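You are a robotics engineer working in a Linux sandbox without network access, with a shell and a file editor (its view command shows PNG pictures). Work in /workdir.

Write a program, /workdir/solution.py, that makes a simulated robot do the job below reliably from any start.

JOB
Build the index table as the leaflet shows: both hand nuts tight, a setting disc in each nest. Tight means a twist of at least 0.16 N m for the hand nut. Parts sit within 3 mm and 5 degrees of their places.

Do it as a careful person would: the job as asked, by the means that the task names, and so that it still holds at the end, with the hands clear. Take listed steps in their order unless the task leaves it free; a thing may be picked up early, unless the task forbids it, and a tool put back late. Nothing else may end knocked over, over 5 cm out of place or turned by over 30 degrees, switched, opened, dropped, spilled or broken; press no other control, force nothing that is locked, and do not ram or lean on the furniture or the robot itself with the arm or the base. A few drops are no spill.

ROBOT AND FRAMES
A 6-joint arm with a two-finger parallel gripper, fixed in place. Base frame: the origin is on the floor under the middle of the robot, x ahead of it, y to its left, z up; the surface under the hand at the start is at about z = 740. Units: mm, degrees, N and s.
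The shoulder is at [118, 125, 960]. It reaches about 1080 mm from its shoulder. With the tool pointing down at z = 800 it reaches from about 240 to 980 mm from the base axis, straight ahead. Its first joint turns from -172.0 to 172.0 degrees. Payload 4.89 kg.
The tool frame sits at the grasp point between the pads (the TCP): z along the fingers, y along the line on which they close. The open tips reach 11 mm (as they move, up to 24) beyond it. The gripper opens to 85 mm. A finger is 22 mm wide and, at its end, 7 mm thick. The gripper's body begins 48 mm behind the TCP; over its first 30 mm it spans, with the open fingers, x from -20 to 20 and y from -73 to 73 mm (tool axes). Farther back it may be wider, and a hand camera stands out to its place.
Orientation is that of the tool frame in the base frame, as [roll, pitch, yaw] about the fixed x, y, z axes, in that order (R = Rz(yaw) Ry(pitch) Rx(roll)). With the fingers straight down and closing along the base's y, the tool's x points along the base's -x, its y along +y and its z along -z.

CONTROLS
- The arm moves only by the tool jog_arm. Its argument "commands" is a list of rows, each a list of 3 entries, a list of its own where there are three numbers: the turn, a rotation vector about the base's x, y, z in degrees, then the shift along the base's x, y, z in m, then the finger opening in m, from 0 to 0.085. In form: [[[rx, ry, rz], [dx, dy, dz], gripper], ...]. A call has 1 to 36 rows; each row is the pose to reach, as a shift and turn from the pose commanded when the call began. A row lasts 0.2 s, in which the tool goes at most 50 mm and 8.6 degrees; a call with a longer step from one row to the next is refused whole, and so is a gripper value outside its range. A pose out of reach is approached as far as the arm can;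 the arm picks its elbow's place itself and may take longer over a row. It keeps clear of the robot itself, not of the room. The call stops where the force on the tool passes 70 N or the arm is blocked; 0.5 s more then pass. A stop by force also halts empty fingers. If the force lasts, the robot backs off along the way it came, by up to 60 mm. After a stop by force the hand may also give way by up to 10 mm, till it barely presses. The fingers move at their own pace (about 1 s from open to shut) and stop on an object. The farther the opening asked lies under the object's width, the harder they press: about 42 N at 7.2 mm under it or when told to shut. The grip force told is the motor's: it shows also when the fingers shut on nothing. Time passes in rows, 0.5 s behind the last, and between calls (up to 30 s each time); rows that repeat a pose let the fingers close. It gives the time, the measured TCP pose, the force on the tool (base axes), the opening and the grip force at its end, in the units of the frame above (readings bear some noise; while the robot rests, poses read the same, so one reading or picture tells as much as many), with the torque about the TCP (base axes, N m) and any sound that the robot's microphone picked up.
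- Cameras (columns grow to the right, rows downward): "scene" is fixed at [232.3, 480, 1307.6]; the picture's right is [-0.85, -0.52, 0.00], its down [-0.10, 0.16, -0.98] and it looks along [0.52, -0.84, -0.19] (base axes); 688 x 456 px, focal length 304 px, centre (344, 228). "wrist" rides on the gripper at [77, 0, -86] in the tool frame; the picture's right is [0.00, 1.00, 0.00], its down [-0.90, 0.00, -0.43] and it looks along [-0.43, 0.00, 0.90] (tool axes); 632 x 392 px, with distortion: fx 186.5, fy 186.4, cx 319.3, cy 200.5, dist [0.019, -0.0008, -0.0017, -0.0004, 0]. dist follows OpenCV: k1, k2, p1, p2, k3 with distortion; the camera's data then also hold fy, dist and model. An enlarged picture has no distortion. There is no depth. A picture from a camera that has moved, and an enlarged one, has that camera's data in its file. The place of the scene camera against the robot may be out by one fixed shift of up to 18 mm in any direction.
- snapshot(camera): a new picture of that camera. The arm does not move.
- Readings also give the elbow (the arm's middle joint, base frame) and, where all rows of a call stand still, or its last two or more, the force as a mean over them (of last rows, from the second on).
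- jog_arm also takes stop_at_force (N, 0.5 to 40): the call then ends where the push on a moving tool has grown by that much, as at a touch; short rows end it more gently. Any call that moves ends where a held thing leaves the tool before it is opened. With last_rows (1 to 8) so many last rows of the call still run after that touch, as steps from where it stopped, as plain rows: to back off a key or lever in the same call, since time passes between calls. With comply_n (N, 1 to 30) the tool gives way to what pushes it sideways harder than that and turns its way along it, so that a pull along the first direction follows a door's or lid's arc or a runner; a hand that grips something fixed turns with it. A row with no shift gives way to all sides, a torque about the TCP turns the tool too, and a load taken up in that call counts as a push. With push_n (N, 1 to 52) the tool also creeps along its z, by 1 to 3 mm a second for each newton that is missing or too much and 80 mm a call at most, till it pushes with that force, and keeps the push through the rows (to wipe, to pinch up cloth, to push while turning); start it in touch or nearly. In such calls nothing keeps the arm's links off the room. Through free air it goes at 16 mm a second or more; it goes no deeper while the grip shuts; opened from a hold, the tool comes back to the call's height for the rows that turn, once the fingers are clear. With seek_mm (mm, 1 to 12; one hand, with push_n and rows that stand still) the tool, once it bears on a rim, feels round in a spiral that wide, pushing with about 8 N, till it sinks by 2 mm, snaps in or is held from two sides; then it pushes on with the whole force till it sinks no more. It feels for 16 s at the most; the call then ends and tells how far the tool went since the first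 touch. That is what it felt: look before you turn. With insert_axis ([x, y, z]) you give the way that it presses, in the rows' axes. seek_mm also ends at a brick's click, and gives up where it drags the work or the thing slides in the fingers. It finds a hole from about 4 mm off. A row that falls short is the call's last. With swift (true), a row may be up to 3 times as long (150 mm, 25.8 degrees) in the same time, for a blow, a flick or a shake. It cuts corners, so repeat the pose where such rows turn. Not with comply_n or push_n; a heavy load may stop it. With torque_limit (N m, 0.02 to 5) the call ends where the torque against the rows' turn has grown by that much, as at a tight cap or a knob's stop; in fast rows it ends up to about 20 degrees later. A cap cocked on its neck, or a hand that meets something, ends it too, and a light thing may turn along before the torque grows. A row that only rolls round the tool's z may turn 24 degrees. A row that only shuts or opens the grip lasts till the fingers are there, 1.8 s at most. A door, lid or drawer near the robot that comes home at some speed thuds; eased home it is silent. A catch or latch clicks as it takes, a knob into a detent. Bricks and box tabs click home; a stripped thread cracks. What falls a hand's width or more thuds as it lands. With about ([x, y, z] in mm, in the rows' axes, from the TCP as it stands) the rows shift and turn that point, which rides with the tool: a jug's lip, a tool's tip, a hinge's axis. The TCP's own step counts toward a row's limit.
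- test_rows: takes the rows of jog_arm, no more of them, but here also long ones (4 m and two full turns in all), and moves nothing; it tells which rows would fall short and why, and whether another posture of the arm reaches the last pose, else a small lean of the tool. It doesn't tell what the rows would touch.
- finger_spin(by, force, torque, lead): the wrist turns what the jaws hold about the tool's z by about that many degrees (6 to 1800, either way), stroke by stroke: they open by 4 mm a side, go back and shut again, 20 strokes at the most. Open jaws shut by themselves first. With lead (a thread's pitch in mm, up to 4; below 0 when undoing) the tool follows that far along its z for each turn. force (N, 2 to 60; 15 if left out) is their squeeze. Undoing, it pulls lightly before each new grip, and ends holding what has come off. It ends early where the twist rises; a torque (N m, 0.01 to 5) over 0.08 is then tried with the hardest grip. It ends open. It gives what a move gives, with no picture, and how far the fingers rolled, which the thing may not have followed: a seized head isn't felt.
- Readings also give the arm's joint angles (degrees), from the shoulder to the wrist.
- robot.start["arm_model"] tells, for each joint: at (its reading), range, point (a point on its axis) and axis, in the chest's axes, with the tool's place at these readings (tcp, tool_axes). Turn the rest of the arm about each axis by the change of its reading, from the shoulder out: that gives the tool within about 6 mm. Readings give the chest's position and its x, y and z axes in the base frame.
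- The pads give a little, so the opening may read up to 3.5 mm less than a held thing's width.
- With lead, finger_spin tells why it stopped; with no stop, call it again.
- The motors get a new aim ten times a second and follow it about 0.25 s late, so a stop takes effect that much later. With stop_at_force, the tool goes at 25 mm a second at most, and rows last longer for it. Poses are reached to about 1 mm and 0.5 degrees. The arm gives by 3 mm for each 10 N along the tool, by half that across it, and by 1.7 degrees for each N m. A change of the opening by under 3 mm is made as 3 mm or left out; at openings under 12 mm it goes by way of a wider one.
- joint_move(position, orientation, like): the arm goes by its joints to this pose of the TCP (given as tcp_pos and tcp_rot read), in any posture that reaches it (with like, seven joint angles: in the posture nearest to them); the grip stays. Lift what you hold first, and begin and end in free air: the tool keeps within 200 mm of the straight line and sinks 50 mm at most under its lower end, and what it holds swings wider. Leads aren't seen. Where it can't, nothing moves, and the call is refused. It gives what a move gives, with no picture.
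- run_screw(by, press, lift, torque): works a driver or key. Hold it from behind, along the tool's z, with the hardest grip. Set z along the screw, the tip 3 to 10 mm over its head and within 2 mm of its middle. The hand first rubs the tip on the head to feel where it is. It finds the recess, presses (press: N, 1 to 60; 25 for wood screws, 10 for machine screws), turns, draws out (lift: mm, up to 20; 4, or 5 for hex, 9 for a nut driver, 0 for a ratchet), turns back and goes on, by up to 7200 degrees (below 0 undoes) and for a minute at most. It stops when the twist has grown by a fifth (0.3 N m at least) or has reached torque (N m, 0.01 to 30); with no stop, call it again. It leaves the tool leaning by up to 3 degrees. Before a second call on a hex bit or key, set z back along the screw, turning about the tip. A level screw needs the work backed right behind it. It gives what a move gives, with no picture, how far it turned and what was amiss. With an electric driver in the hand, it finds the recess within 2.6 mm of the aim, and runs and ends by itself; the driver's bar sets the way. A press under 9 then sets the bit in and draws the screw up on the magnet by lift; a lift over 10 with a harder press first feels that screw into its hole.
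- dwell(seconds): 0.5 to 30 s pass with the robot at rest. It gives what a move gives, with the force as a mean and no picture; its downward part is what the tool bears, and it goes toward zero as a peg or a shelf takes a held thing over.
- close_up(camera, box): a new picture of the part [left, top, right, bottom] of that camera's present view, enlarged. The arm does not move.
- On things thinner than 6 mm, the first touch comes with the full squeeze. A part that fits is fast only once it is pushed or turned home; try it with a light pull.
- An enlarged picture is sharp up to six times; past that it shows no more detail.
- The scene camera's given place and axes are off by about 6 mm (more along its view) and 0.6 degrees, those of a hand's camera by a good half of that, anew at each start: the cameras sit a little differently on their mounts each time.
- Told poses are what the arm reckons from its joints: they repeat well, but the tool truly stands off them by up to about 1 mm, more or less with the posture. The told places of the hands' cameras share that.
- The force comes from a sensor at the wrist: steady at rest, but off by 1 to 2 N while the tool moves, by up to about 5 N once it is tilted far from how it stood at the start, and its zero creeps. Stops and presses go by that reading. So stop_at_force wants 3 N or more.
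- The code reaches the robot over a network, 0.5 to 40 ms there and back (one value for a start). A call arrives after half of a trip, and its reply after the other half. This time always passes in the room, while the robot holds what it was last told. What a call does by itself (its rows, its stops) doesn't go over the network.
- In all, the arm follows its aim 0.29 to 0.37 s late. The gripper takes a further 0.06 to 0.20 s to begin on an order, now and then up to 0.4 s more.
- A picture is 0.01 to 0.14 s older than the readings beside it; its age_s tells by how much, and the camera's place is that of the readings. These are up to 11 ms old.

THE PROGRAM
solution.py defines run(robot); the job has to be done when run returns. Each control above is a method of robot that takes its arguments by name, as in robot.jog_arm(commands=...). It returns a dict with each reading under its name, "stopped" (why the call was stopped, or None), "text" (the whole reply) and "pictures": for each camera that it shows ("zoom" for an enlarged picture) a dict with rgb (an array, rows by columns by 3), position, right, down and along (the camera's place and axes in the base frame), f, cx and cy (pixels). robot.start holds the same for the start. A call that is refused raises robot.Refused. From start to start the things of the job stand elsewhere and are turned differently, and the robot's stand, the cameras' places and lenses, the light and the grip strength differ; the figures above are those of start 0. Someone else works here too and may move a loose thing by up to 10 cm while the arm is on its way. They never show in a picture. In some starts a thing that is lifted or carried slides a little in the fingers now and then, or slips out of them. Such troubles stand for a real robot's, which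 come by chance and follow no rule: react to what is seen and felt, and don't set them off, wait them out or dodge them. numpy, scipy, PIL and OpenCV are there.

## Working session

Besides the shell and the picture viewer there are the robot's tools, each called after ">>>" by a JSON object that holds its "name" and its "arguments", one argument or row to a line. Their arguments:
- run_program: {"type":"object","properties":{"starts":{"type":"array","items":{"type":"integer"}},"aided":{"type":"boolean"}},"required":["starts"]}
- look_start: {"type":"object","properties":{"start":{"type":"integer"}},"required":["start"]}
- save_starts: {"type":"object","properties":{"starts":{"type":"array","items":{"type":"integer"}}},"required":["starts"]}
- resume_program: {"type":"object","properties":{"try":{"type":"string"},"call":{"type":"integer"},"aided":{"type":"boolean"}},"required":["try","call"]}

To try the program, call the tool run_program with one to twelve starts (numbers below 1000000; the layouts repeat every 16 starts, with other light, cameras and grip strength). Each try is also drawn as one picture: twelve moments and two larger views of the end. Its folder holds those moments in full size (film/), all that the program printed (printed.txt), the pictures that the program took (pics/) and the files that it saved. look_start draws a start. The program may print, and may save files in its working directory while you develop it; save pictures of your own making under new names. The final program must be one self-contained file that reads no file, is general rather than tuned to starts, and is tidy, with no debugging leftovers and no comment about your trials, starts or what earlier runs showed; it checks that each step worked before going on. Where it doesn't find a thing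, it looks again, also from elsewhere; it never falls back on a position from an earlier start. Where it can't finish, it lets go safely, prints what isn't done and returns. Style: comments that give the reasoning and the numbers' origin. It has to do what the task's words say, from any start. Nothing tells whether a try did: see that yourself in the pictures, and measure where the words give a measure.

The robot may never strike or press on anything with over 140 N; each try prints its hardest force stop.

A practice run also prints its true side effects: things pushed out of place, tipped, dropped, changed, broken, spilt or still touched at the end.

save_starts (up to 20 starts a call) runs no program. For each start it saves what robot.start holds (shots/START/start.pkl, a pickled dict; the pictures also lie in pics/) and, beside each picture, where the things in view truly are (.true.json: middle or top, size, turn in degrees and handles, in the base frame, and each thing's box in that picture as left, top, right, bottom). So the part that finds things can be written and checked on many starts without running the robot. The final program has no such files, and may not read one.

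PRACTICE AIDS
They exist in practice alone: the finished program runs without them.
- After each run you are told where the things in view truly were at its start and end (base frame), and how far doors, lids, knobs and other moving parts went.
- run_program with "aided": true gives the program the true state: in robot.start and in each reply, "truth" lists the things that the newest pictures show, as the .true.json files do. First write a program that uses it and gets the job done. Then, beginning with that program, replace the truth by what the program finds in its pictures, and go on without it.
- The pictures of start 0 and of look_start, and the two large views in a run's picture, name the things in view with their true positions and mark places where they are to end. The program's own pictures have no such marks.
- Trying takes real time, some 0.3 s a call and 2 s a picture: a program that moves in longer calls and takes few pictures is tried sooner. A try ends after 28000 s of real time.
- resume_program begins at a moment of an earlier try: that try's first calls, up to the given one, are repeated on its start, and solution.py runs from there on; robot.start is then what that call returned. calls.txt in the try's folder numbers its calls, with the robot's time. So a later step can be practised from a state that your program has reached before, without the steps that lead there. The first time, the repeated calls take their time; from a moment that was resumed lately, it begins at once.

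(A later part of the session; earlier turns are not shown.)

```bash
cd /workdir; cat src/d_bench.py
```

```text
# ---------------------------------------------------------------------------- what lies where

FOUND = 0.4      # share of a thing's edges that a close picture shows at the least; a wrong place gives under 0.3
SURE = 0.6       # a share that clutter doesn't reach by chance


def distinct(found):
    """Those of some sightings, the best first, that don't lie at the place of a better one."""
    return [(score, thing) for k, (score, thing) in enumerate(found)
            if all(np.linalg.norm(thing.middle - other.middle) > 10 for _, other in found[:k])]


class Bench:
    """Finds the things on the table and moves the hand among them."""

    def __init__(self, arm):
        self.arm = arm
        self.table = ROUGH_TABLE_Z
        self.blueness = arm.wide.table_tint()[0]            # the hand starts over the table
        self.bed = None
        self.loose, self.built = [], []
        self.bare = self.plan(arm.wide, 0).bare             # where the table has last been seen
        self.ever_bare = np.zeros_like(self.bare)           # where it has been seen since the calibration
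        self.room = np.full(CELLS.shape[:2], 1000.0)        # distance to unknown things such as the leaflet
        self.inland = self.room                             # distance to those or to the table's edge
        self.refuted = []                                   # sightings that a close look didn't bear out
        self.strays = []                                    # where small things lie that fit no upright part

    def plan(self, view, height):
        return Plan(view, self.table + height, self.blueness)

    def things(self, but=None):
        return [t for t in (self.bed, *self.built, *self.loose) if t and t is not but]

    def solids(self, but=None):
        return [s for t in self.things(but) for s in t.solids()]

    def cloud(self, but=None):
        return np.vstack([np.zeros((0, 3)), *[t.at(t.kind.cloud) for t in self.things(but)]])

    def missing(self, kind):
        return sum(t.kind.name == kind.name for t in self.things()) < kind.count

    def possible(self, thing):
        """Whether a sighting keeps out of the table and all other things, whose edges and print can mimic a part."""
        points = np.vstack([thing.at(thing.kind.edges[:, :3] * [1, 1, part]) for part in (0.25, 0.5, 0.75)])
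        z = points[:, 2]
        inside = [(apart(points, np.array([x, y])) < radius - 2) & (bottom + 1 < z) & (z < top - 1)
                  for x, y, radius, bottom, top in self.solids()]
        inside.append((np.abs((points - self.bed.pose[:3]) @ attitude(self.bed.pose)) < BED_SIZE - 2).all(1))
        on_table = self.inland[cell_of(thing.middle)] > -12 and thing.pose[2] > self.table - 5
        return on_table and np.any(inside, 0).mean() < 0.25

    def floating(self, thing):
        cloud = self.cloud()
        support = cloud[apart(cloud, thing.pose) < thing.kind.radius + 5, 2].max(initial=self.table)
        return thing.pose[2] > support + 8 + thing.kind.radius * np.sin(np.radians(tilt(thing.pose)))

    def doubted(self, thing):
        """Whether a sighting has proved wrong before, or is a small one off the free table."""
        return (any(t.kind is thing.kind and np.linalg.norm((t.pose - thing.pose)[:3]) < 10 for t in self.refuted)
                or (thing.kind.radius < 25 and self.inland[cell_of(thing.pose)] < 0))

    def assembly(self):
        """The bed with all that is built on it, as one thing."""
        bed, axes = self.bed.pose, attitude(self.bed.pose)
        parts = [Thing(t.kind, level((t.pose[:3] - bed[:3]) @ axes, t.pose[3] - bed[3]))
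                 for t in (self.bed, *self.built)]
        solids = [s for t in parts for s in t.solids()]
        return Thing(Kind("assembly", [], solids, [np.hstack(t.edges()) for t in parts], period=360), bed)

    def move_bed(self, pose):
        old = Thing(BED, self.bed.pose.copy())
        self.bed.pose[[0, 1, 3]] = pose[[0, 1, 3]]
        for thing in self.built:
            place = self.bed.at((thing.pose[:3] - old.pose[:3]) @ attitude(old.pose))
            thing.pose = level(place, thing.pose[3] + pose[3] - old.pose[3])

    # ---- looking round

    def overview(self, attempt=0):
        """Pictures of the whole table from above.  Each attempt takes them from other places."""
        arm, views = self.arm, []
        height, radius = ((450, 720), (380, 620), (380, 790))[attempt % 3]
        arm.opening = 85.0
        self.rise()
        left = list(np.arange(-86, 155, 22) + 7 * (attempt % 3))      # bearings; further right is the robot's body
        while True:
            # Each picture shows where the table goes on.  The hand stays over it, as the room is unknown.
            spread = bearing(CELLS[self.bare & (np.linalg.norm(CELLS, axis=2) < 1100)])
            if len(spread) < 1000:
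                spread = bearing(arm.tcp) + np.array([-12, 12])
            low, high = np.percentile(spread, [0.3, 99.7])
            wanted = [b for b in left if low < b < high]
            if not wanted:
                return views
            b = min(wanted, key=lambda b: abs(b - bearing(arm.tcp)))
            left.remove(b)
            # The picture's long side runs outward, across the table's whole depth.
            spot = radius * heading(b) + (self.table + height) * UP
            self.travel(Hand(spot + 50 * heading(b - 90), b - 90, 0.0).within_reach(), floor=330)
            views.append(arm.enlarge([130, 0, 510, 235]))       # the part of the view above the fingers
            self.bare |= self.plan(views[-1], 0).bare

    def find_bed(self, views):
        """The bed's pose, found by its orange stripe, or None."""
        kind, found = self.assembly().kind if self.bed else BED, []
        for view in views:
            for middle, across in self.plan(view, BED_TOP).stripes():
                for yaw in (across, across + 180):
                    pose = level(middle - STRIPE_X * heading(yaw) + self.table * UP, yaw)
                    pose = search(view, kind, pose, 6, 2, (-2, -1, 0, 1, 2))
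                    found.append(fit([view], kind, pose, [10, 10, 10, 3, 0, 0], (5, 3, 2, 2)))
        pose, share = max(found, key=lambda f: f[1], default=(None, 0))
        return np.r_[pose[:2], self.table, pose[3:]] if share > 0.6 else None

    def calibrate(self, overviews):
        """The camera sits up to 10 mm off its told place.  Views of the bed from all sides tell how; the
        leaning ones tell the camera's height on the tool from the table's."""
        arm, views = self.arm, []
        for twist, height, lean in zip(range(-150, 151, 60), (170, 200, 220) * 2, (0, 22, 0) * 2):
            hand = facing(self.bed.pose[:3] + height * UP, twist, lean)
            self.travel(hand.moved(-(30 - lean) * heading(hand.yaw)).within_reach(), floor=140)
            views.append(arm.look_at(self.bed.at(BED_TOP * UP), 150))
        views += [view for view in overviews if view.sees(self.bed.edges()[0]).mean() > 0.7]
        x, share = fit(views, BED, np.r_[self.bed.pose, arm.mount], [20, 20, 10, 5, 0, 0, 6, 6, 8, 1, 1, 1, 0.5, 0.5],
                       (10, 8, 6, 4, 3, 2, 1.2, 0.8, 0.8))
        if share > 0.65:
            self.bed.pose, arm.mount, self.table = x[:6], x[6:], x[2]
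        return share > 0.65

    def take_stock(self, views):
        """Lists the loose parts that the pictures show."""
        sightings, before, self.loose = [], self.loose, []
        self.bare, unseen = np.zeros_like(self.bare), np.ones_like(self.bare)
        for view in views:
            view.remount(self.arm.mount)
            plan = self.plan(view, 8)
            self.bare |= plan.bare
            unseen &= ~plan.seen
            for middle, radius in plan.blobs():
                for kind in PARTS:
                    if kind.blob[0] < radius < kind.blob[1]:
                        pose, share = locate(view, kind, level(middle + self.table * UP), 8 + kind.radius / 6)
                        thing = Thing(kind, pose)
                        # Print on the leaflet or on a carton has no bare table round it.
                        around = plan.bare[cell_of(thing.at(arc(kind.radius + 20, 0, 36)[:, :3]))].mean()
                        score = share - 8 * colour_miss([view], thing, plan.table_tint) - max(0, 0.35 - around)
                        score += 0.1 * any(t.kind is kind and apart(t.pose, pose) < 6 for t in before)
                        sightings.append((score, thing))
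        # What several pictures agree on comes first.
        sightings = [(score, thing) for score, thing in sightings if score > (SURE if self.doubted(thing) else 0.33)]
        votes = [sum(s for s, t in sightings if t.kind is thing.kind and apart(t.pose, thing.pose) < 8) + score
                 for score, thing in sightings]
        for k in np.argsort(votes)[::-1]:
            thing = sightings[k][1]
            if self.missing(thing.kind) and all(apart(t.pose, thing.pose) > 22 for t in self.loose + self.built):
                self.loose.append(thing)
        self.bare |= unseen & self.ever_bare
        self.map_table()

    def map_table(self):
        """What isn't a known thing is an obstacle if it is large and has always been there, else a stray."""
        known, table = np.zeros((2, *self.bare.shape), np.uint8)
        known[cell_of(self.cloud())] = 1
        self.bare |= cv2.dilate(known, np.ones((11, 11))) > 0      # with their sides and shadows
        # Only the largest area counts, as a patch of the floor can look like the table.
        _, labels, stats, _ = cv2.connectedComponentsWithStats(np.uint8(self.bare | self.ever_bare))
        cv2.fillConvexPoly(table, cv2.convexHull(cv2.findNonZero(np.uint8(labels == 1 + stats[1:, 4].argmax()))), 1)
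        self.bare &= table > 0
        self.ever_bare |= self.bare
        covered = np.uint8(table & ~self.ever_bare)
        unknown = covered & cv2.dilate(cv2.erode(covered, np.ones((21, 21))), np.ones((41, 41)))     # over 50 mm wide
        self.room, self.inland = (depth_within(free) - depth_within(~free) for free in (unknown == 0, table > unknown))
        small = cv2.morphologyEx(np.uint8(table & ~self.bare) - unknown, cv2.MORPH_OPEN, np.ones((3, 3)))
        _, labels, stats, _ = cv2.connectedComponentsWithStats(small)
        spots = [CELLS[labels == k].mean(0) for k in np.flatnonzero(np.abs(stats[:, 4] * CELL ** 2 - 2100) < 2000)]
        self.strays = [spot for spot in spots if self.bare[cell_of(spot + arc(45, 0, 36)[:, :3])].mean() > 0.45]

    # ---- finding a part that has fallen

    def look_round(self, middle, radius):
        """Pictures of a ball from three sides, and the table's tint."""
        views = []
        for twist in (-100, 0, 100):
            hand = facing(np.r_[middle[:2], self.table + 190], twist)
            self.travel(self.vantage(hand.moved(-15 * heading(hand.yaw))), floor=140)
            views.append(self.arm.look_at(middle, radius))
        return views, self.arm.enlarge([130, 0, 510, 235]).table_tint(self.blueness)

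    def upright_guesses(self, views, kind, place, reach, n):
        """The best places at any height where a part's round edges show in all views."""
        middle = np.r_[place[:2], self.table]
        shifts = (grid(reach, 2.5) + np.arange(0, 100, 3)[:, None, None] * UP).reshape(-1, 3)
        edges = Thing(kind, level(middle)).edges(slice(kind.n_centred))
        scores = sum(view.match(*edges, shifts, 2.5, ()) for view in views)
        for thing in self.things():
            if thing.kind is kind:
                scores[np.linalg.norm(middle + shifts - thing.pose[:3], axis=1) < 9] = -9
        for k in peaks(scores, shifts, n, 10):
            for way_up in filter(None, (kind, kind.reverse)):
                yield way_up, search(views[1], way_up, level(middle + shifts[k]), 2.4, 1.2)

    def fallen_guesses(self, views, kind, place, reach, table_tint):
        """The best places of a part on its side, resting on whatever is under it, and the best for each direction."""
        relief, cloud = np.zeros(CELLS.shape[:2], np.float32), self.cloud()
        np.maximum.at(relief, cell_of(cloud), cloud[:, 2] - self.table)
        middle, shifts, yaws = np.r_[place[:2], self.table], grid(reach, 2.5), np.arange(0, kind.period, 12)
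        shifts[:, 2] = cv2.dilate(relief, np.ones((3, 3)))[cell_of(middle + shifts)]
        # Two arcs are easily mimicked by other things' edges, so the colour counts here already.
        scores = np.array([sum(view.match(*thing.edges(), shifts, 2.5, ()) for view in views)
                           - 8 * colour_miss(views, thing, table_tint, (), shifts)
                           for thing in (Thing(kind, level(middle, yaw)) for yaw in yaws)])
        best = [(scores[:, k].argmax(), k) for k in peaks(scores.max(0), shifts, reach // 12, 10)]
        for direction, k in {*best, *enumerate(scores.argmax(1))}:
            yield kind, level(middle + shifts[k], yaws[direction])

    def leaning_guesses(self, views, kind, middle):
        """The best poses of a part at several tilts.  It may lean on the bed; a nut rests on its boss at 49 degrees."""
        shifts = (grid(12.5, 2.5) + np.arange(-7.5, 8, 2.5)[:, None, None] * UP).reshape(-1, 3)
        for angle in (16, 27, 38, 49):
            found = []
            for slant, yaw in product(angle * heading(np.arange(0, 360, 20)), range(0, kind.period or 1, 15)):
                thing = Thing(kind, np.r_[0, 0, 0, yaw, slant[:2]])
                thing.pose[:3] = middle - thing.middle
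                scores = sum(view.match(*thing.edges(), shifts, 2.5, ()) for view in views)
                found.append((scores.max(), thing.pose + level(shifts[scores.argmax()])))
            for _, pose in sorted(found, key=lambda f: -f[0])[:3]:
                yield kind, pose

    def rocked_guesses(self, views, wheel):
        """A wheel's bore shows however it leans, so other tilts are tried about that."""
        top = wheel.kind.height * UP
        for slant in grid(24, 8):
            thing = Thing(wheel.kind, np.r_[0, 0, 0, wheel.pose[3], slant[:2]])
            thing.pose[:3] = wheel.at(top) - thing.at(top)
            yield wheel.kind, search(views[1], wheel.kind, thing.pose, 2.4, 1.2)

    def sightings(self, views, guesses, table_tint):
        """Fits the guesses to pictures from several sides.  Returns scores and things, the best first."""
        solids, found = self.solids(), []
        for (kind, guess), slant in product(guesses, (0, 15)):
            spread = [5, 5, 5, 5 * bool(kind.period), slant, slant]
            thing = Thing(kind, fit(views, kind, guess, spread, (3, 3, 2, 2, 1.2, 0.8, 0.8), solids)[0])
            # Seen edge on, a face fits any straight line.
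            sights = np.array([view.eye - thing.middle for view in views])
            faced = (sights @ attitude(thing.pose)[:, 2] > 0.6 * np.linalg.norm(sights, axis=1)).any()
            if faced and self.possible(thing):
                # The views disagree by about half a mm, so each judges the edges with that much play.
                shares = [fit([view], kind, thing.pose, [0.5, 0.5, 0, 0, 0, 0], (0.6, 0.35), solids)[1]
                          for view in views]
                score = sum(shares) / max(2, np.count_nonzero(shares))
                score -= 8 * colour_miss(views, thing, table_tint, solids)
                # A tilt, or the few edges of a side or underside, may settle on wrong ones, so these must fit better.
                score -= 0.1 * bool(tilt(thing.pose)) + 0.1 * bool(kind.turned)
                found.append((score - 0.2 * (self.doubted(thing) or self.floating(thing)), thing))
        return sorted(found, key=lambda f: -f[0])

    def leads(self, views, table_tint, kind, place, seat):
        """The likeliest spots for a part within 140 mm of a place: two for an upright one, two for one on its side."""
        ways = [[*self.upright_guesses(views, kind, place, 140, 10), *self.upright_guesses(views, kind, seat, 0, 1)]]
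        if kind.on_side:
            ways.append(self.fallen_guesses(views, kind.on_side, place, 140, table_tint))
        best = [f for guesses in ways for f in distinct(self.sightings(views, guesses, table_tint))[:2]]
        return [thing.middle for score, thing in sorted(best, key=lambda f: -f[0]) if score > 0.15]

    def identify(self, views, table_tint, kind, spot):
        """The best score and sighting of a part close to a spot, however it lies."""
        guesses = list(self.upright_guesses(views, kind, spot, 15, 3))
        if kind.on_side:
            guesses += self.fallen_guesses(views, kind.on_side, spot, 15, table_tint)
        found = self.sightings(views, guesses, table_tint)
        if found and not kind.on_side:
            found += self.sightings(views, self.rocked_guesses(views, found[0][1]), table_tint)
        elif kind.on_side and not (found and found[0][0] > SURE):
            # A leaning part fits none of these well, but it lies at the spot or at the best of them.
            for _, thing in distinct([(1, Thing(kind, level(spot - kind.height / 2 * UP))), *found[:1]]):
                for way_up in filter(None, (kind, kind.reverse)):
                    found += self.sightings(views, self.leaning_guesses(views, way_up, thing.middle), table_tint)
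        return max(found, key=lambda f: f[0], default=(0, None))

    def hunt(self, kind, places, seat, least):
        """Looks closely at the strays, and at whatever resembles a missing part round some places."""
        def spots():
            for stray in sorted(self.strays, key=lambda s: apart(s, places[0]))[:4]:
                yield stray + (self.table + 14) * UP
            for k, place in enumerate(places):
                if all(apart(place, other) > 40 for other in places[:k]):
                    yield from self.leads(*self.look_round(np.r_[place[:2], self.table + 40], 140), kind, place, seat)

        examined = []
        for spot in spots():
            if all(np.linalg.norm(spot - other) > 10 for other in examined):
                examined.append(spot)
                score, thing = self.identify(*self.look_round(spot, kind.radius + 30), kind, spot)
                if score > least:
                    thing.pose[2] = max(thing.pose[2], self.table)
                    self.loose.append(thing)
                    self.map_table()
                if not self.missing(kind):
                    return

    # ---- keeping track

    def begin(self):
        """Finds the bed and all parts; one that isn't found would be an unknown obstacle, too."""
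        views, calibrated = [], False
        for attempt in range(3):
            try:
                views += self.overview(attempt)
                if not calibrated:
                    pose = self.find_bed(views)
                    self.bed = None if pose is None else Thing(BED, pose)
                    calibrated = self.bed and self.calibrate(views)
            except Setback as setback:
                print(f"looking round: {setback}")
            if calibrated:
                self.take_stock(views)
                if not any(map(self.missing, PARTS)):
                    break
        if not calibrated:
            raise GiveUp("the bed plate wasn't found")

    def look_again(self, kind, last_seen, seat):
        """Looks round afresh, until all parts of a kind are accounted for."""
        for attempt in range(3):
            views = self.overview(attempt)
            pose = self.find_bed(views)
            if pose is not None and (apart(pose, self.bed.pose) > 3 or abs(wrap(pose[3] - self.bed.pose[3])) > 2):
                close, _ = self.look_round(pose[:3], 150)       # a picture from afar can be out by that much
                self.move_bed(fit(close, self.assembly().kind, pose, [5, 5, 0, 2, 0, 0], (6, 4, 3, 2, 1.2, 0.8))[0])
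            self.take_stock(views)
            if self.missing(kind):
                # A part close against the bed doesn't show as a stray, so later rounds take in its ends and sides.
                places = [[last_seen, seat], *([self.bed.at(way * side) for way in (1, -1)]
                                               for side in np.array([[150, 0, 0], [0, 90, 0]]))][attempt]
                self.hunt(kind, places, seat, FOUND - 0.03 * attempt)      # clutter scores up to 0.33
            if not self.missing(kind):
                return

    def free_spot(self, thing, space):
        """The nearest bare spot where a part can be gripped from straight above, with `space` round it if it can be."""
        taken = ~cv2.morphologyEx(np.uint8(self.bare), cv2.MORPH_CLOSE, np.ones((5, 5))).astype(bool)
        taken[cell_of(self.cloud(but=thing))] = True
        margin = np.minimum(depth_within(~taken), self.room - 30) - thing.kind.radius
        # Upright, the hand reaches 900 mm from the first joint with room to hover.
        usable = (margin > 10) & (np.abs(apart(CELLS, SHOULDER) - 665) < 215)
        if not usable.any():
            raise GiveUp(f"no free spot for the {thing.kind.name}")
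        cost = apart(CELLS, thing.pose) + 10 * np.maximum(0, space - margin)
        return CELLS[usable][cost[usable].argmin()] + self.table * UP

    # ---- moving about

    def leeway(self, middles, radii):
        """How far some balls keep from the unknown things, whose height isn't known either."""
        return (self.room[cell_of(middles)] - radii).min()

    def clearances(self, hand, opening, cloud):
        """How far the hand keeps from the unknown things and from the known ones."""
        middles, radii = hand.balls(opening)
        cloud = cloud[apart(cloud, hand.tcp) < 320]
        above = np.maximum(0, middles[:, None, 2] - cloud[:, 2])
        gaps = np.hypot(apart(middles[:, None], cloud), above).min(1, initial=1000) - radii
        return self.leeway(middles, radii), gaps.min()

    def vantage(self, hand):
        """A pose to look from, drawn towards the robot as far as its reach and the unknown things demand."""
        for _ in range(12):
            hand = hand.within_reach()
            if hand.reachable() and self.leeway(*hand.balls(85)) > 10:
                break
            hand = hand.moved(-15 * heading(bearing(hand.tcp)))
        return hand.within_reach()

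    def rise(self):
        """Straight up till the fingers are above all parts."""
        hand = self.arm.hand
        if hand.tcp[2] < self.table + 170:
            self.arm.move(hand.moved((self.table + 170 - hand.tcp[2]) * UP).within_reach(), rest=0)

    def travel(self, goal, grip=None, floor=55.0):
        """Goes to a pose round the unknown things and just over the known ones, at least `floor` over the table."""
        start, opening = self.arm.hand, self.arm.width if grip else max(self.arm.width, self.arm.opening)
        total, tipping = start.turn_to(goal), goal.lean - start.lean
        inward = -heading(bearing(start.tcp + goal.tcp))

        def route(detour):
            n = int(max((apart(start.tcp, goal.tcp) + 2 * detour) / 20, np.hypot(total, tipping) / 7.6)) + 1
            return [Hand(start.tcp + t * (goal.tcp - start.tcp) + 4 * t * (1 - t) * detour * inward,
                         start.yaw + t * total, start.lean + t * tipping) for t in np.linspace(0, 1, n + 1)]

        def outline(hand):
            """Middles, radii and lowest heights of all that moves."""
            middles, radii = hand.balls(opening)
            lows = middles[:, 2] - radii
            if not grip:
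                return middles, radii, lows
            foot = grip.foot(hand)
            return np.vstack([middles, foot]), np.r_[radii, grip.thing.kind.radius], np.r_[lows, foot[2]]

        def cost(detour):
            gaps = [self.leeway(*outline(hand)[:2]) for hand in route(detour)]
            return detour + 30 * max(0, min(20, gaps[0], gaps[-1]) - min(gaps))

        hands = route(min((0, 40, 80, 130, 200), key=cost))
        cloud, heights = self.cloud(but=grip and grip.thing), []
        for hand in hands:
            middles, radii, lows = outline(hand)
            near = cloud[apart(cloud, hand.tcp) < 320]
            under = np.where(apart(middles[:, None], near) < radii[:, None] + 25, near[:, 2] + 12, 0)
            heights.append(hand.tcp[2] + (under.max(1, initial=self.table + floor) - lows).max())
        heights[0], heights[-1] = max(heights[0], start.tcp[2]), max(heights[-1], goal.tcp[2])
        # Ramps of 30 mm a stage, since the arm cuts corners.  It doesn't dip between two high stretches.
        stage = np.arange(len(hands))
        heights = (np.array(heights) - 30 * np.abs(stage[:, None] - stage)).max(1)
        heights = np.minimum(np.maximum.accumulate(heights), np.maximum.accumulate(heights[::-1])[::-1])
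        hands = [h.moved((z - h.tcp[2]) * UP).within_reach() for h, z in zip(hands, heights)]
        if abs(total) < 3.8 * len(hands) and not grip:
            hands = hands[:-1:2] + hands[-1:]
        if not self.arm.follow([*hands, goal._replace(yaw=start.yaw + total)], rest=2):
            raise Setback("the arm was stopped on its way")
        if np.linalg.norm(self.arm.force) > 12:
            raise Setback("the hand met something on its way")
```

```bash
cd /workdir; sed -n 1,330p src/e_job.py
```

```text
# ---------------------------------------------------------------------------- the steps

HOVER = 55.0          # the TCP's height over a thing's top for a close picture
PALM = 48.0           # the gripper's body begins this far behind the TCP
BACK, FORTH = -38, 54  # leans, a quarter turn apart, at which camera and gripper stay clear of the table
TIGHT = 0.225         # the 0.16 N m asked for, plus the thread's own friction and the sensor's noise

# `seat` gives the part's pose at the end; the top of what it goes onto stands `entry` higher.
Step = namedtuple("Step", "name kind seat entry")


@dataclass
class Grip:
    """How a thing lies in the hand."""
    thing: Thing
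    offset: np.ndarray      # its foot in the tool frame
    spin: float             # its yaw less the hand's
    lean: float             # the hand's lean at which it is level

    def foot(self, hand):
        return hand.tcp + hand.axes @ self.offset

    def hand_at(self, foot, yaw):
        hand = Hand(foot, yaw, self.lean)
        return hand.moved(-hand.axes @ self.offset)


def planned_grip(thing, yaw, lean):
    kind = thing.kind
    if lean == 0:
        return Grip(thing, (kind.tips + fingertip(kind.width)) * UP, thing.pose[3] - yaw, 0.0)
    # Leaning, the tips' lower corner goes deepest; the pads touch the part 6 mm along the tips from it.
    tips = (kind.tips if kind.width < kind.radius or kind is NUT else 2.5) + 6 * np.sin(np.radians(lean))
    offset = np.array([-5, 0, fingertip(kind.width)]) - tips * Hand(None, yaw, lean).axes[2]
    return Grip(thing, offset, thing.pose[3] - yaw, lean)


def fallen(thing):
    """Whether a part has to be turned in the hand.  A small one rights itself from a slight lean."""
    return bool(thing.kind.turned) or tilt(thing.pose) > (12 if thing.kind.on_side else 3)


def sits(kind, pose, seat):
    """Whether a measured pose is that of the seat, within what the task allows.  The driver is aimed later."""
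    turned = abs(wrap(pose[3] - seat[3], kind.period)) if kind.period > 45 else 0
    return (apart(pose, seat) < 1.8 and abs(pose[2] - seat[2]) < 2.5 and tilt(pose) < 3
            and turned < (15 if kind is DRIVER else 3.5))


def jaws(kind, play):
    return min(85.0, kind.width + play)


class Job:
    def __init__(self, robot):
        self.arm = Arm(robot)
        self.bench = Bench(self.arm)
        self.grip = None
        self.done = {}          # the part of each step that has been done
        self.shunned = []       # hand poses in which the present part couldn't be gripped

    def built(self, kind):
        return next(t for t in self.bench.built if t.kind is kind)

    def look_at(self, thing, margin):
        kind = thing.kind
        return self.arm.look_at(thing.at(0.6 * kind.height * UP), max(kind.radius, kind.height / 2 + 10) + margin)

    def held(self):
        """The held thing, with its pose as the arm's reading and the grip tell it."""
        grip, axes = self.grip, self.arm.axes
        turned = axes @ Hand(None, -grip.spin, grip.lean).axes.T
        yaw = bearing(turned[:, 0])
        grip.thing.pose = np.r_[self.arm.tcp + axes @ grip.offset, yaw, turn_of(turned @ turn(-yaw * UP))[:2]]
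        return grip.thing

    def note_grip(self, thing, pose):
        axes = self.arm.axes
        lean = np.degrees(np.arcsin(attitude(pose)[:, 2] @ axes[:, 0]))
        offset = (pose[:3] - self.arm.tcp) @ axes * [1, 0, 1]       # the fingers centre it
        self.grip = Grip(thing, offset, pose[3] - bearing(axes[:, 1]) - 90, lean)

    # ---- choosing how to hold a part

    def unease(self, hand, opening, cloud):
        """What speaks against a pose: little clearance above all, then a wound-up wrist."""
        if not hand.reachable():
            return np.inf
        gaps = self.bench.clearances(hand, opening, cloud)
        return sum(max(0, 25 - gap) + 5 * max(0, 6 - gap) for gap in gaps) + abs(hand.posture()[2]) / 40

    def dislike(self, hand):
        """Speaks against grips much like one that has failed: those whose fingers stand in the same places."""
        return sum(max(0, 40 - abs(wrap(hand.yaw - other.yaw, 180))
                       - 2 * np.degrees(np.linalg.norm((hand.axes - other.axes)[:, 2]))) for other in self.shunned)

    def placing(self, grip, seat, cloud):
        """The best hand yaw to set a part down with, and what speaks against it."""
        kind = grip.thing.kind
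        period = kind.period if kind.period > 45 else 15        # nuts and round parts may sit at any yaw
        yaws = seat[3] - grip.spin + np.arange(0, 360, period)
        hands = [grip.hand_at(seat[:3], yaw) for yaw in yaws]
        costs = np.array([self.unease(hand, jaws(kind, 12), cloud) for hand in hands])
        if kind in (DRIVER, PULLEY):        # the camera has to see the driver's nose
            costs += np.abs(wrap(yaws - seat[3])) / 10
        if kind is PULLEY:                  # the wrist needs a quarter turn in hand
            costs += [max(0, abs(hand.posture()[2]) - 110) / 2 for hand in hands]
        return yaws[costs.argmin()], costs.min()

    def choose_grip(self, thing, seat):
        """The best grip that the arm reaches, upright if it can be.  Returns the hand's yaw and the grip."""
        kind, cloud = thing.kind, self.bench.cloud(but=thing)
        # The pads lie best on two lobes of a nut.
        yaws = thing.pose[3] + 22.5 + np.arange(0, 360, 45 if kind is NUT else 7.5)
        for lean in (0, *range(10, 51, 5)):
            options = []
            for yaw in yaws:
                grip = planned_grip(thing, yaw, lean)
                hand = grip.hand_at(thing.pose[:3], yaw)
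                if hand.moved((HOVER + 15) * UP).reachable():
                    cost = self.unease(hand, jaws(kind, 18), cloud) + self.dislike(hand)
                    cost += abs(self.arm.hand.turn_to(hand)) / 200
                    if kind.period > 45 and lean == 0:
                        cost += self.placing(grip, seat, cloud)[1]
                    options.append((cost, yaw, grip))
            cost, yaw, grip = min(options, key=lambda o: o[0], default=(np.inf, 0, None))
            if cost < np.inf:
                return yaw, grip
        self.bench.refuted.append(thing)
        raise Setback(f"the {kind.name} lies out of reach")

    # ---- picking up and setting down

    def sight(self, thing, reach, yaws=None):
        """Measures a loose part from where the hand is, and sees which way up it lies."""
        view, solids = self.look_at(thing, reach + 5), self.bench.solids(but=thing)
        pose, share = locate(view, thing.kind, thing.pose, reach, yaws, solids)
        kind, other = thing.kind, thing.kind.reverse
        if other:
            other_pose, other_share = locate(view, other, thing.pose, reach, yaws, solids)
            if other_share > max(share + 0.1, SURE):
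                kind, pose, share = other, other_pose, other_share
        if share < FOUND:
            self.bench.refuted.append(thing)
            raise Setback(f"the {kind.name} isn't where it was")
        thing.kind, thing.pose = kind, pose

    def reach_for(self, hand):
        if not self.arm.feel(hand, 7):
            self.shunned.append(hand)
            raise Setback("the fingers met something on the way down")

    def grasp(self, width):
        arm = self.arm
        arm.set_opening(0.0)
        if abs(arm.width - width) > 3.5:
            self.shunned.append(arm.hand)
            raise Setback("the grip failed")
        arm.holding = width

    def pick(self, thing, seat):
        arm, bench, kind = self.arm, self.bench, thing.kind
        yaw, grip = self.choose_grip(thing, seat)
        arm.opening = 85.0
        hand = grip.hand_at(thing.pose[:3], yaw)
        bench.travel(hand.moved((thing.pose[2] + kind.height + HOVER - hand.tcp[2]) * UP), floor=40)
        self.sight(thing, 15)
        if thing.kind is not kind:
            self.stand_up(thing)
            raise Setback(f"the {kind.name} lay upside down")
        pose = thing.pose
        if kind.period:
            yaw += wrap(pose[3] - grip.spin - yaw, kind.period)
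        hand = grip.hand_at(pose[:3], yaw)
        arm.opening = jaws(kind, 18)
        arm.move(hand.moved((kind.height - kind.tips + 12) * UP), step=15, rest=2)
        self.reach_for(hand)
        thing.pose, share = locate(self.look_at(thing, 8), kind, pose, 4, [0], bench.solids(but=thing))
        if share < FOUND or apart(pose, thing.pose) > 3:
            self.shunned.append(hand)
            raise Setback(f"the {kind.name} isn't between the fingers")
        self.grasp(kind.width)
        self.note_grip(thing, thing.pose)

    def turning_grips(self, thing):
        """The ways to grip a fallen part: the hand, the width, and the part's kind and grip when it is set down."""
        kind, after = thing.kind, thing.kind.turned or thing.kind
        if after is kind:       # leaning; a wheel's hub can only be gripped along its axis
            spin, angle = bearing(attitude(thing.pose)[:, 2]) - thing.pose[3], tilt(thing.pose)
            ways = [(spin + half, way * first, way * (first - angle)) for half, way in ((0, -1), (180, 1))
                    for first in (np.arange(angle, -1, -6) if kind.on_side else [angle])]
        elif after.turned:      # upside down
            ways = [(spin, BACK, FORTH) for spin in np.arange(22.5, 360, 45)]
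        else:
            ways = [(spin + half, *leans) for spin in range(0, 360, kind.period)
                    for half, leans in ((0, (BACK, FORTH)), (180, (FORTH, BACK)))]
            # Where neither is within reach, it is taken by its faces and first laid elsewhere.
            ways += [(spin, lean, lean) for spin in (90, 270) for lean in (0, 25, 50)]
        for spin, lean, last in ways:
            then, width = (kind, after.height) if lean == last else (after, kind.width)
            # The pads meet a small part at its middle, near their corner that is lowest while the part is flat.
            over = 0 if after.on_side or after.turned else kind.tips + 3 - kind.height / 2
            pad = np.array([-5 * np.sign(lean if after.turned else last), 0, fingertip(width) - 3 + over])
            hand = Hand(thing.middle, thing.pose[3] + spin, lean)
            tcp = hand.tcp - hand.axes @ pad
            corner = min((tcp + hand.axes @ [x, 0, fingertip(width)])[2] for x in (-11, 11))
            tcp[2] += max(0, self.bench.table + 2.5 - corner)
            foot = (hand.tcp - tcp) @ hand.axes - then.height / 2 * hand._replace(lean=last).axes[2]
            if min(lean, last) >= BACK:
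                yield hand._replace(tcp=tcp), width, then, Grip(thing, foot, -spin * (then is kind), last)

    def best_turn(self, thing, cloud):
        """What speaks against the best of the turning grips, and that grip."""
        return min(((self.unease(hand, width + 16, cloud) + self.unease(hand.moved(45 * UP), width + 16, cloud)
                     + self.dislike(hand) + 100 * (hand.lean == grip.lean) + abs(hand.lean + grip.lean) / 5,
                     hand, width, then, grip)
                    for hand, width, then, grip in self.turning_grips(thing)), key=lambda o: o[0])

    def turn_over(self, thing):
        """The hand takes a fallen part leaning one way, and sets it down leaning the other."""
        arm = self.arm
        cost, hand, width, then, grip = self.best_turn(thing, self.bench.cloud(but=thing))
        if cost == np.inf:
            raise Setback(f"the {then.name} lies out of reach")
        arm.opening = width + 16
        self.bench.travel(hand.moved(45 * UP))
        self.reach_for(hand)
        self.grasp(width)
        thing.kind, self.grip = then, grip
        arm.move(hand.moved(45 * UP))
        self.set_down(space=100)
        arm.move(arm.hand.moved(45 * UP), step=15)

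    def stand_up(self, thing):
        """Stands a part up if it has fallen over, by a quarter turn at a time."""
        for _ in range(5):
            if fallen(thing):
                # Seen along its axis, a part on its side shows its place best.
                top = thing.pose[3] if thing.kind.turned else bearing(attitude(thing.pose)[:, 2])
                hand = Hand(thing.pose[:3] + (thing.kind.height + HOVER) * UP, top, 0.0)
                self.arm.opening = 85.0
                self.bench.travel(self.bench.vantage(hand.moved(yaw=180 * (abs(hand.posture()[2]) > 150))), floor=60)
                self.sight(thing, 20, np.arange(-24, 25, 3))
            if not fallen(thing):
                return
            self.turn_over(thing)
        raise Setback(f"the {thing.kind.name} couldn't be stood up")

    def carry(self, foot, yaw):
        floor = 10 + max(t.kind.height for t in self.bench.loose)     # any of them may have been moved into the way
        self.bench.travel(self.grip.hand_at(foot, yaw), self.grip, floor)

    def withdraw(self, step):
        """Draws the held part straight up if it is on its post or peg.  Returns whether it came free."""
        seat, pose = step.seat(), self.held().pose
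        rise = seat[2] + step.entry + 5 - pose[2]
        return apart(pose, seat) > 8 or rise < 1 or self.arm.feel(self.arm.hand.moved(rise * UP), 15)

    def take(self, thing, step):
        self.pick(thing, step.seat())
        if not self.withdraw(step):
            raise Setback(f"the {step.kind.name} is stuck on its post")

    def release(self):
        thing, self.grip = self.held(), None
        self.arm.set_opening(jaws(thing.kind, 12))
        return thing

    def set_down(self, space=40):
        """Sets the held part on the table, where it can be gripped again."""
        arm, bench, grip, kind = self.arm, self.bench, self.grip, self.grip.thing.kind
        grip.lean = np.clip(grip.lean, BACK, FORTH)
        cloud = bench.cloud(but=grip.thing)

        def cost(yaw):
            hand = grip.hand_at(spot, yaw)
            ahead = self.best_turn(Thing(kind, level(spot, yaw + grip.spin)), cloud)[0] if kind.turned else 0
            return self.unease(hand, jaws(kind, 12), cloud) + abs(arm.hand.turn_to(hand)) / 10 + min(ahead, 200)

        for _ in range(4):
            spot = bench.free_spot(self.held(), space)
            yaw = min(arm.hand.yaw + np.arange(-180, 180, 15), key=cost)
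            self.carry(spot + (DRIVER.height + 5) * UP, yaw)
            arm.feel(grip.hand_at(spot - 3 * UP, yaw), 5)
            if self.held().pose[2] < spot[2] + 6:
                break
            bench.bare[apart(CELLS, spot) < 70] = False       # something has been moved there
        thing = self.release()
        thing.pose = level(np.r_[thing.pose[:2], spot[2]], thing.pose[3])

    def put_right(self, thing, step):
        """Brings a part that has fallen over, or onto something else, upright onto the table."""
        self.stand_up(thing)
        if tilt(thing.pose) > 3 or (thing.pose[2] > self.bench.table + 3 and apart(thing.pose, step.seat()) > 3):
            self.take(thing, step)
            self.set_down()

    # ---- putting on

    def check_work(self):
        """Measures the bed anew, as tightening a nut or someone else may have moved it."""
        work, hiding = self.bench.assembly(), self.held().solids()
        view = self.arm.look_at(work.at(30 * UP), 150)
        seen = view.sees(work.edges()[0], [*hiding, *work.solids()])
        if seen.sum() < 30:       # a held wheel can hide nearly all of it
            return
        visible = Kind("assembly", [], work.kind.solids, [work.kind.edges[seen]], period=360)
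        pose, share = fit([view], visible, work.pose, [3, 3, 0, 1, 0, 0], (3, 2, 1.2, 0.8, 0.8), hiding)
        if share < 0.3:
            raise Setback("the bed isn't where it was")
        # One picture is good to about 1 mm, so a shift as small as that is only partly believed.
        belief = 1.0 if apart(pose, work.pose) > 2 else 0.35 * (seen.sum() > 100)
        self.bench.move_bed(work.pose + belief * (pose - work.pose))

    def check_grip(self):
        """Measures the held part, which may have slid in the fingers."""
        thing = self.held()
        kind, view, yaws = thing.kind, self.look_at(thing, 12), np.arange(-14, 15, 2)
        pose, share = locate(view, kind, thing.pose, 4, yaws)
        free, _ = refine([view], kind, pose)
        # One picture tells the height less well than the grip did, so only a clear change is believed.
        askew = False
        if share < 0.55 or apart(pose, thing.pose) > 1.5 or abs(free[2] - pose[2]) > 1.3 or tilt(free - pose) > 1.5:
            tries = [locate(view, kind, thing.pose + level(drop * UP), 10, yaws) for drop in np.arange(-12, 5, 1.5)]
            pose, share = max((refine([view], kind, pose) for pose, _ in tries), key=lambda f: f[1])
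            askew = tilt(pose - thing.pose) > 2.5
            pose, share = locate(view, kind, np.r_[pose[:4], thing.pose[4:]], 1, [0])
        if askew or share < FOUND + 0.1:
            raise Setback(f"the {kind.name} lies askew in the fingers")
        self.note_grip(thing, pose)
```

```bash
cd /workdir; sed -n 331,640p src/e_job.py; cat src/z_dev.py
```

```text
    def lower(self, height):
        """Lowers the held part to 2.5 mm under a height, or until it bears, giving way sideways to the post.
        Returns how far above that height its foot is."""
        self.arm.feel(self.arm.hand.moved((height - 2.5 - self.held().pose[2]) * UP), 7, comply_n=2.5)
        return self.held().pose[2] - height

    def thread_on(self, seat, entry, yaw, rest):
        """Lowers the held part to `rest` over its seat, and returns how far above the seat it came to bear.
        Where it catches on a rim, a post's tip or its shoulder, the hand feels round for the way in."""
        arm = self.arm
        arm.move(self.grip.hand_at(seat[:3] + (entry + 3) * UP, yaw), step=15)
        gap = self.lower(seat[2] + rest) + rest
        for _ in range(4):
            if gap < min(entry - 2, 12):        # squares, the lock disc and threads stop a part 7 to 10 mm short
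                return gap
            arm.send([arm.hand] * 3, push_n=6, seek_mm=5)
            gap = self.held().pose[2] - seat[2]
        raise Setback(f"the {self.grip.thing.kind.name} didn't go on")

    def rock_home(self, seat, yaw, gap, step):
        """Tries yaws to either side until a wheel drops past the lock disc or over the square."""
        arm, off = self.arm, 0
        for k in (0, 1, -1, 2, -2, 3, -3, 4, -4):
            if gap < 3:
                break
            off = k * step
            arm.move(arm.hand.moved(2 * UP)._replace(yaw=yaw + off), rest=0)
            gap = self.lower(seat[2])
        if gap >= 3:
            raise Setback(f"the {self.grip.thing.kind.name} didn't go home")
        if off:
            arm.roll(-off, 0.4, torque_limit=0.15)

    def key_pulley(self, seat, gap):
        """The pulley's square socket can't be seen, so it is turned under a light push until it drops."""
        arm, rocks = self.arm, 0
        way = 1 if arm.hand.posture()[2] > 0 else -1
        for _ in range(32):
            if gap < 2.5:
                return
            arm.roll(7.5 * way, 1.3, push_n=4)
            before, gap = gap, self.held().pose[2] - seat[2]
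            # On the square's lead-in the pulley takes the driver along, so there it is rocked instead.
            rocks = 4 if gap < before - 1.2 else max(0, rocks - 1)
            if rocks:
                way = -way
            if abs(arm.hand.posture()[2]) > 160:
                way = 1 if arm.hand.posture()[2] > 0 else -1
        raise Setback("the pulley didn't drop onto its square")

    def driver_error(self):
        """How far the driver's pin points beside the stripe, or None if it isn't seen."""
        bench, driver = self.bench, self.built(DRIVER)
        view, solids = self.arm.look_at(driver.at(np.array([15, 0, 15])), 80), bench.solids(but=driver)
        pose, _ = locate(view, DRIVER, driver.pose, 0, None, solids)
        pose, share = fit([view], DRIVER, pose, [1, 1, 2, 3, 1, 1], (1.5, 1, 0.6, 0.6), solids)
        if share < FOUND:
            return None
        driver.pose[3] = pose[3]
        return wrap(pose[3] - bench.bed.pose[3])

    def aim_driver(self):
        """Turns the driver by the held pulley; the square's play swallows the first two or three degrees.
        One grip is good for 25 degrees, after which a finger would meet the dial."""
        arm, turned = self.arm, 0.0
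        for _ in range(7):
            self.held()
            error, twist = self.driver_error() or 0.0, arm.hand.posture()[2]
            angle = np.clip(-error, max(twist - 168, -25 - turned), min(twist + 168, 25 - turned))
            if abs(angle) < 1.2:
                return
            arm.follow([arm.hand.moved(yaw=angle)], turn_step=3)
            turned += angle

    def true_driver(self):
        """The driver turns freely on its post, so a nut or a finger may have dragged it off the stripe."""
        arm, bench, pulley = self.arm, self.bench, self.built(PULLEY)
        foot = pulley.pose[:3].copy()
        grip = planned_grip(pulley, pulley.pose[3], 0)
        yaw, _ = self.placing(grip, level(foot, bench.bed.pose[3]), bench.cloud(but=pulley))
        for attempt in range(10):
            try:
                arm.opening = jaws(PULLEY, 16)
                bench.travel(grip.hand_at(foot + (60 + 10 * (attempt % 4)) * UP, yaw))
                error = self.driver_error()
                if error is not None and abs(error) < 2.2:
                    return
                if error is not None:
                    self.reach_for(grip.hand_at(foot, yaw))
                    self.grasp(PULLEY.width)
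                    self.grip = grip
                    self.aim_driver()
            except Setback as setback:
                print(f"turning the driver: {setback}")
            self.grip, pulley.pose = None, level(foot)
            arm.set_opening(jaws(PULLEY, 12))
        print("The driver's pin wasn't seen to point to the stripe.")

    def tighten(self, seat):
        """Runs the nut down in strokes of whole lobes, so that each new grip finds the lobes as they were."""
        arm, zero, axis = self.arm, 0.02, self.arm.hand.tcp[:2]
        arm.holding = None
        for _ in range(16):
            # A torque stop comes a row late, so the last turns are slow.
            speed = 23 if self.held().pose[2] - seat[2] > 3 else 11.5
            ran = arm.roll(-45 * ((165 - arm.hand.posture()[2]) // 45), speed, push_n=4, torque_limit=0.1)
            if not ran and self.pull_tight(zero):
                if self.held().pose[2] - seat[2] > 4:
                    raise GiveUp("the nut binds before it is home")
                return
            height = max(arm.tcp[2], seat[2] + self.grip.offset[2])
            arm.set_opening(jaws(NUT, 13))
            arm.roll(45 * ((165 + arm.hand.posture()[2]) // 45), 23)
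            arm.move(arm.hand._replace(tcp=np.r_[axis, height]), rest=0)
            zero += (arm.reading["wrist_torque"][2] - zero) / 3
            arm.set_opening(0.0)
            if abs(arm.width - NUT.width) > 3.5:
                raise Setback("the nut came off its post")
        raise Setback("the nut doesn't get tight")

    def pull_tight(self, zero):
        """Turns on in small steps, as far as the wrist goes, until two readings in a row show the twist."""
        arm, last = self.arm, 0.0
        for _ in range(20):
            if arm.hand.posture()[2] > 169:
                break
            arm.follow([arm.hand.moved(yaw=-1.5 if last > TIGHT else -3)], rest=2)
            twist = arm.reading["wrist_torque"][2] - zero
            if min(twist, last) > TIGHT:
                return True
            last = twist
        return False

    def viewpoint(self, kind, seat):
        """Over a seat, and clear of the posts."""
        return np.r_[seat[:2], max(seat[2] + kind.height + HOVER, self.bench.table + STAR_POST[2] + 40)]

    def inspect(self, thing, seat):
        """Looks at a part that has been let go of; it has to lie on its seat."""
        arm, bench, kind = self.arm, self.bench, thing.kind
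        arm.move(arm.hand.moved((self.viewpoint(kind, seat) - arm.hand.tcp) * UP), step=25, rest=0)
        arm.opening = 85.0
        arm.follow([arm.hand], rest=2)
        thing.pose = seat.copy()
        view, solids = self.look_at(thing, 10), bench.solids(but=thing)
        pose, share = locate(view, kind, seat, 5, None if kind is NUT else np.arange(-12, 13, 1.5), solids)
        pose, share = max((pose, share), refine([view], kind, pose, solids), key=lambda f: f[1])
        if share < FOUND or not sits(kind, pose, seat):
            raise Setback(f"the {kind.name} doesn't sit right")
        thing.pose[3] = pose[3]

    def recheck(self):
        """Looks again at the parts that nothing holds down, as a fall or a finger may have dislodged one.
        Returns whether all are in place; if one isn't, its step counts as not done."""
        bench = self.bench
        for step, thing in self.done.items():
            seat = step.seat()
            covered = any(apart(t.pose, seat) < 8 and t.pose[2] > seat[2] + 3 for t in bench.things())
            if covered or step.kind in (DRIVER, NUT):
                continue
            try:
                bench.travel(bench.vantage(facing(self.viewpoint(step.kind, seat), 0)))
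                self.inspect(thing, seat)
            except Setback as setback:
                print(f"{step.name}, seen again: {setback}")
                bench.built.remove(self.done.pop(step))
                return False
        return True

    def put_on(self, thing, step):
        """Takes an upright part to its seat."""
        kind = step.kind
        if kind is NUT and apart(thing.pose, step.seat()) < 3:       # it may have caught its thread
            self.pick(thing, step.seat())
        else:
            self.take(thing, step)
            if self.grip.lean > 5:       # from afar, a part is first brought to where it can be gripped upright
                self.set_down()
                self.pick(thing, step.seat())
            yaw, _ = self.placing(self.grip, step.seat(), self.bench.cloud(but=thing))
            self.carry(step.seat()[:3] + (step.entry + 14) * UP, yaw)
            self.check_work()
            self.check_grip()
            seat = step.seat()
            if kind.period > 45:
                yaw += wrap(seat[3] - self.grip.spin - yaw, kind.period)
            # The palm would meet the post before a bush is down, so the bush slides the last few mm.
            rest = max(0.0, step.entry + 5 - PALM - self.grip.offset[2])
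            gap = self.thread_on(seat, step.entry, yaw, rest)
            if kind is PULLEY:
                self.key_pulley(seat, gap)
                self.aim_driver()
            elif kind in (STAR, DIAL):
                self.rock_home(seat, yaw, gap, 0.8 if kind is STAR else 1.5)
            elif kind is not NUT and gap > rest + 3:
                raise Setback(f"the {kind.name} stuck on the way down")
        if kind is NUT:
            self.tighten(step.seat())
        self.release()
        self.inspect(thing, step.seat())

    def let_go(self, step):
        """After a setback: a held part goes back onto the table; empty fingers open and rise."""
        if self.arm.holding and self.withdraw(step):
            self.set_down()
        else:
            if self.grip:
                self.held()
            self.grip = None
            self.arm.set_opening(max(self.arm.width, jaws(step.kind, 14)))
        self.bench.rise()

    def do(self, step):
        """One step, with a fresh look round after each setback.  It is put off if an earlier one has come undone."""
        bench, kind = self.bench, step.kind
        self.shunned, thing, trouble = [], None, None
        for _ in range(12):
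            try:
                if trouble:
                    self.let_go(step)
                disturbed = trouble or bench.missing(kind)
                if disturbed:
                    bench.look_again(kind, thing.pose if thing else step.seat(), step.seat())
                # What lies on the bed is in the way of the others, so it comes first.
                thing = min((t for t in bench.loose if t.kind.name == kind.name), default=None,
                            key=lambda t: apart(t.pose, bench.bed.pose) - 1000 * (t.pose[2] > bench.table + 3))
                if not thing:
                    raise GiveUp(f"no {kind.name} was found")
                if thing.kind is kind and kind is not NUT and sits(kind, thing.pose, step.seat()):
                    thing.pose = np.r_[step.seat()[:3], thing.pose[3], 0, 0]
                else:
                    self.put_right(thing, step)
                    if disturbed and not self.recheck():
                        return
                    self.put_on(thing, step)
                bench.loose.remove(thing)
                bench.built.append(thing)
                self.done[step] = thing
                return
            except Setback as setback:
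                trouble = str(setback)
                print(f"{step.name}: {trouble}")
        raise GiveUp(trouble)

    def steps(self):
        bed = self.bench.bed

        def on_post(name, kind, post, height):
            return Step(name, kind, lambda: level(bed.at(np.r_[post[:2], height]), bed.pose[3]), post[2] - height)

        def on_peg(kind, k, height, entry):
            place = PEG_CIRCLE * heading(CORNERS[k]) + height * UP
            return Step(f"{kind.name} {k + 1}", kind, lambda: level(self.built(DIAL).at(place)), entry)

        # Each seat's height is the sum of what lies under it; the nuts bear on the posts' shoulders.
        return [on_post("tall bush", TALL_BUSH, STAR_POST, 17),
                on_post("short bush", SHORT_BUSH, DRIVER_POST, 17),
                on_post("driver wheel", DRIVER, DRIVER_POST, 27),
                on_post("star wheel", STAR, STAR_POST, 33),
                on_post("toothed pulley", PULLEY, DRIVER_POST, 58),
                on_post("hand nut on the driver post", NUT, DRIVER_POST, 78.5),
                on_post("dial plate", DIAL, STAR_POST, 57),
                on_post("hand nut on the star post", NUT, STAR_POST, 83.5),
                *[on_peg(NEST, k, 8, 8) for k in range(4)],
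                *[on_peg(DISC, k, 19.7, 4.3) for k in range(4)]]

    def give_up(self, step):
        """Leaves the hand empty and clear.  A part that can't be taken to a free spot is lowered till it bears."""
        try:
            self.let_go(step)
        except (Setback, GiveUp):
            if self.arm.holding:
                self.arm.feel(self.arm.hand.moved(-150 * UP), 5)
            self.arm.set_opening(jaws(step.kind, 14))
            self.bench.rise()

    def build(self):
        self.bench.begin()
        steps, reason = self.steps(), "parts keep coming off"
        for _ in range(2 * len(steps)):
            step = next(step for step in steps if step not in self.done)
            try:
                self.do(step)
            except GiveUp as trouble:
                reason = trouble
                break
            if step in self.done and (step.kind is NUT or step is steps[-1]):
                self.true_driver()
            if len(self.done) == len(steps) and self.recheck():
                self.bench.rise()
                print("All steps are done.")
                return
        print(f"Not done ({reason}):", ", ".join(step.name for step in steps if step not in self.done))
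        self.give_up(step)


def run(robot):
    try:
        Job(robot).build()
    except (GiveUp, Setback) as reason:
        print("Not done:", reason)


# ---- development logging
import pickle as _pk, sys as _sys, traceback as _tb
np.set_printoptions(precision=2, suppress=True, linewidth=200)
_LOG = open('dev.txt', 'w', buffering=1); _V = []; _N = [0]
def _log(*a): print(*a, file=_LOG)
_print = print
def print(*a, **k):
    _print(*a, **k)
    if 'file' not in k: _print('>>>', *a, file=_LOG)
def _who():
    f = _sys._getframe(2); n = []
    while f and len(n) < 2:
        if f.f_code.co_name not in ('follow', 'move', 'feel', 'look_at', 'enlarge', '_send', '_enl', '_loc', '<lambda>', 'locate', '<genexpr>', 'roll'): n.append(f.f_code.co_name)
        f = f.f_back
    return '<'.join(n)
_s0 = Arm.send
def _send(self, hands, **o):
    _N[0] += 1
    try: return _s0(self, hands, **o)
    finally:
        r = self.reading; h = hands[-1]
        _log('#%d t=%.1f %s n=%d p=%s y=%.1f l=%.1f e=%s r=%s F=%s T=%s w=%.1f %s %s' % (_N[0], r['time_s'], _who(), len(hands), np.round(self.tcp, 1), wrap(h.yaw), h.lean, np.round(self.tcp - h.tcp, 1), np.round(turn_of(self.axes @ h.axes.T), 1), r['contact_force'], r['wrist_torque'], r['gripper_width'], (r['stopped'] or '')[8:60], [l[:80] for l in r['text'].split('\n') if any(w in l.lower() for w in ('sound', 'heard', 'thud', 'click', 'crack'))] or ''))
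Arm.send = _send
_e0 = Arm.enlarge
def _enl(self, box):
    _N[0] += 1; v = _e0(self, box); v.n = _N[0]; _V.append((_N[0], _who(), v.tcp, v.tool, v.opening, self.mount.copy())); _log('#%d picture %s' % (_N[0], _who())); return v
Arm.enlarge = _enl
_f0 = fit; _F = []; _H = []
def fit(views, kind, pose, spread, windows, solids=()):
    x, q = _f0(views, kind, pose, spread, windows, solids)
    c = _sys._getframe(1).f_code.co_name
    if c in ('sightings', '<listcomp>'): pass
    elif c not in ('locate', 'find_bed', 'refine'):
        _log('   fit', c, kind.name, 'q=%.2f' % q, 'x', x, 'd', x - pose); _F.append((getattr(views[-1], 'n', 0), kind.name, np.array(pose), x.copy(), q, list(solids)))
    return x, q
_l0 = locate
def locate(view, kind, pose, reach, yaws=None, solids=()):
    x, q = _l0(view, kind, pose, reach, yaws, solids)
    c = _sys._getframe(1).f_code.co_name
    if c != 'take_stock' and reach != 10:
        _log('   locate', c, kind.name, 'q=%.2f' % q, 'x', x, 'd', (x - pose)[:4]); _F.append((view.n, kind.name, np.array(pose), x.copy(), q, list(solids)))
    return x, q
_rf0 = refine
def refine(views, kind, pose, solids=()):
    x, q = _rf0(views, kind, pose, solids); c = _sys._getframe(1).f_code.co_name
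    if c != '<genexpr>': _log('   refine', c, kind.name, 'q=%.2f' % q, 'x', x, 'd', x - pose)
    return x, q
_t0 = Bench.take_stock
def _ts(self, views):
    _t0(self, views); _log('   stock missing', [k.name for k in PARTS if self.missing(k)], [(t.kind.name, *np.round(t.pose[:2]).tolist()) for t in self.loose], 'strays', [np.round(s[:2]).tolist() for s in self.strays])
    cv2.imwrite('map%d.png' % _N[0], np.dstack([np.uint8(self.bare) * 200, np.uint8(np.clip(self.room, 0, 255)), np.uint8(self.room < 0) * 255]))
Bench.take_stock = _ts
def _way(k): return 'up' if not k.turned else 'flipped' if k.turned.turned else 'side'
_h0 = Bench.identify; _I = []
def _state(self, views, kind, spot, seat, tt):
    _I.append(([v.n for v in views], kind.name, spot, seat, tt, self.table, self.bed.pose.copy(), [(t.kind.name, t.pose.copy()) for t in self.built + self.loose]))
def _hunt(self, views, tt, kind, spot):
    _state(self, views, kind, spot, None, tt); s, t = _h0(self, views, tt, kind, spot)
    _log('>>> hunt #%d at' % views[0].n, np.round(spot), 'best %.2f' % s, *((_way(t.kind), np.round(t.pose - level(self.table * UP))) if t else ()))
    return s, t
Bench.identify = _hunt
_ld0 = Bench.leads
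def _leads(self, views, tt, kind, place, seat):
    _state(self, views, kind, place, seat, tt); r = _ld0(self, views, tt, kind, place, seat)
    _log('>>> hunt #%d wide' % views[0].n, np.round(place[:2]), np.round(r).tolist())
    return r
Bench.leads = _leads
_r0 = run
def run(robot):
    try: _r0(robot)
    finally: _pk.dump((_V, _F), open('views.pkl', 'wb')); _pk.dump(_I, open('hunts.pkl', 'wb'))
```

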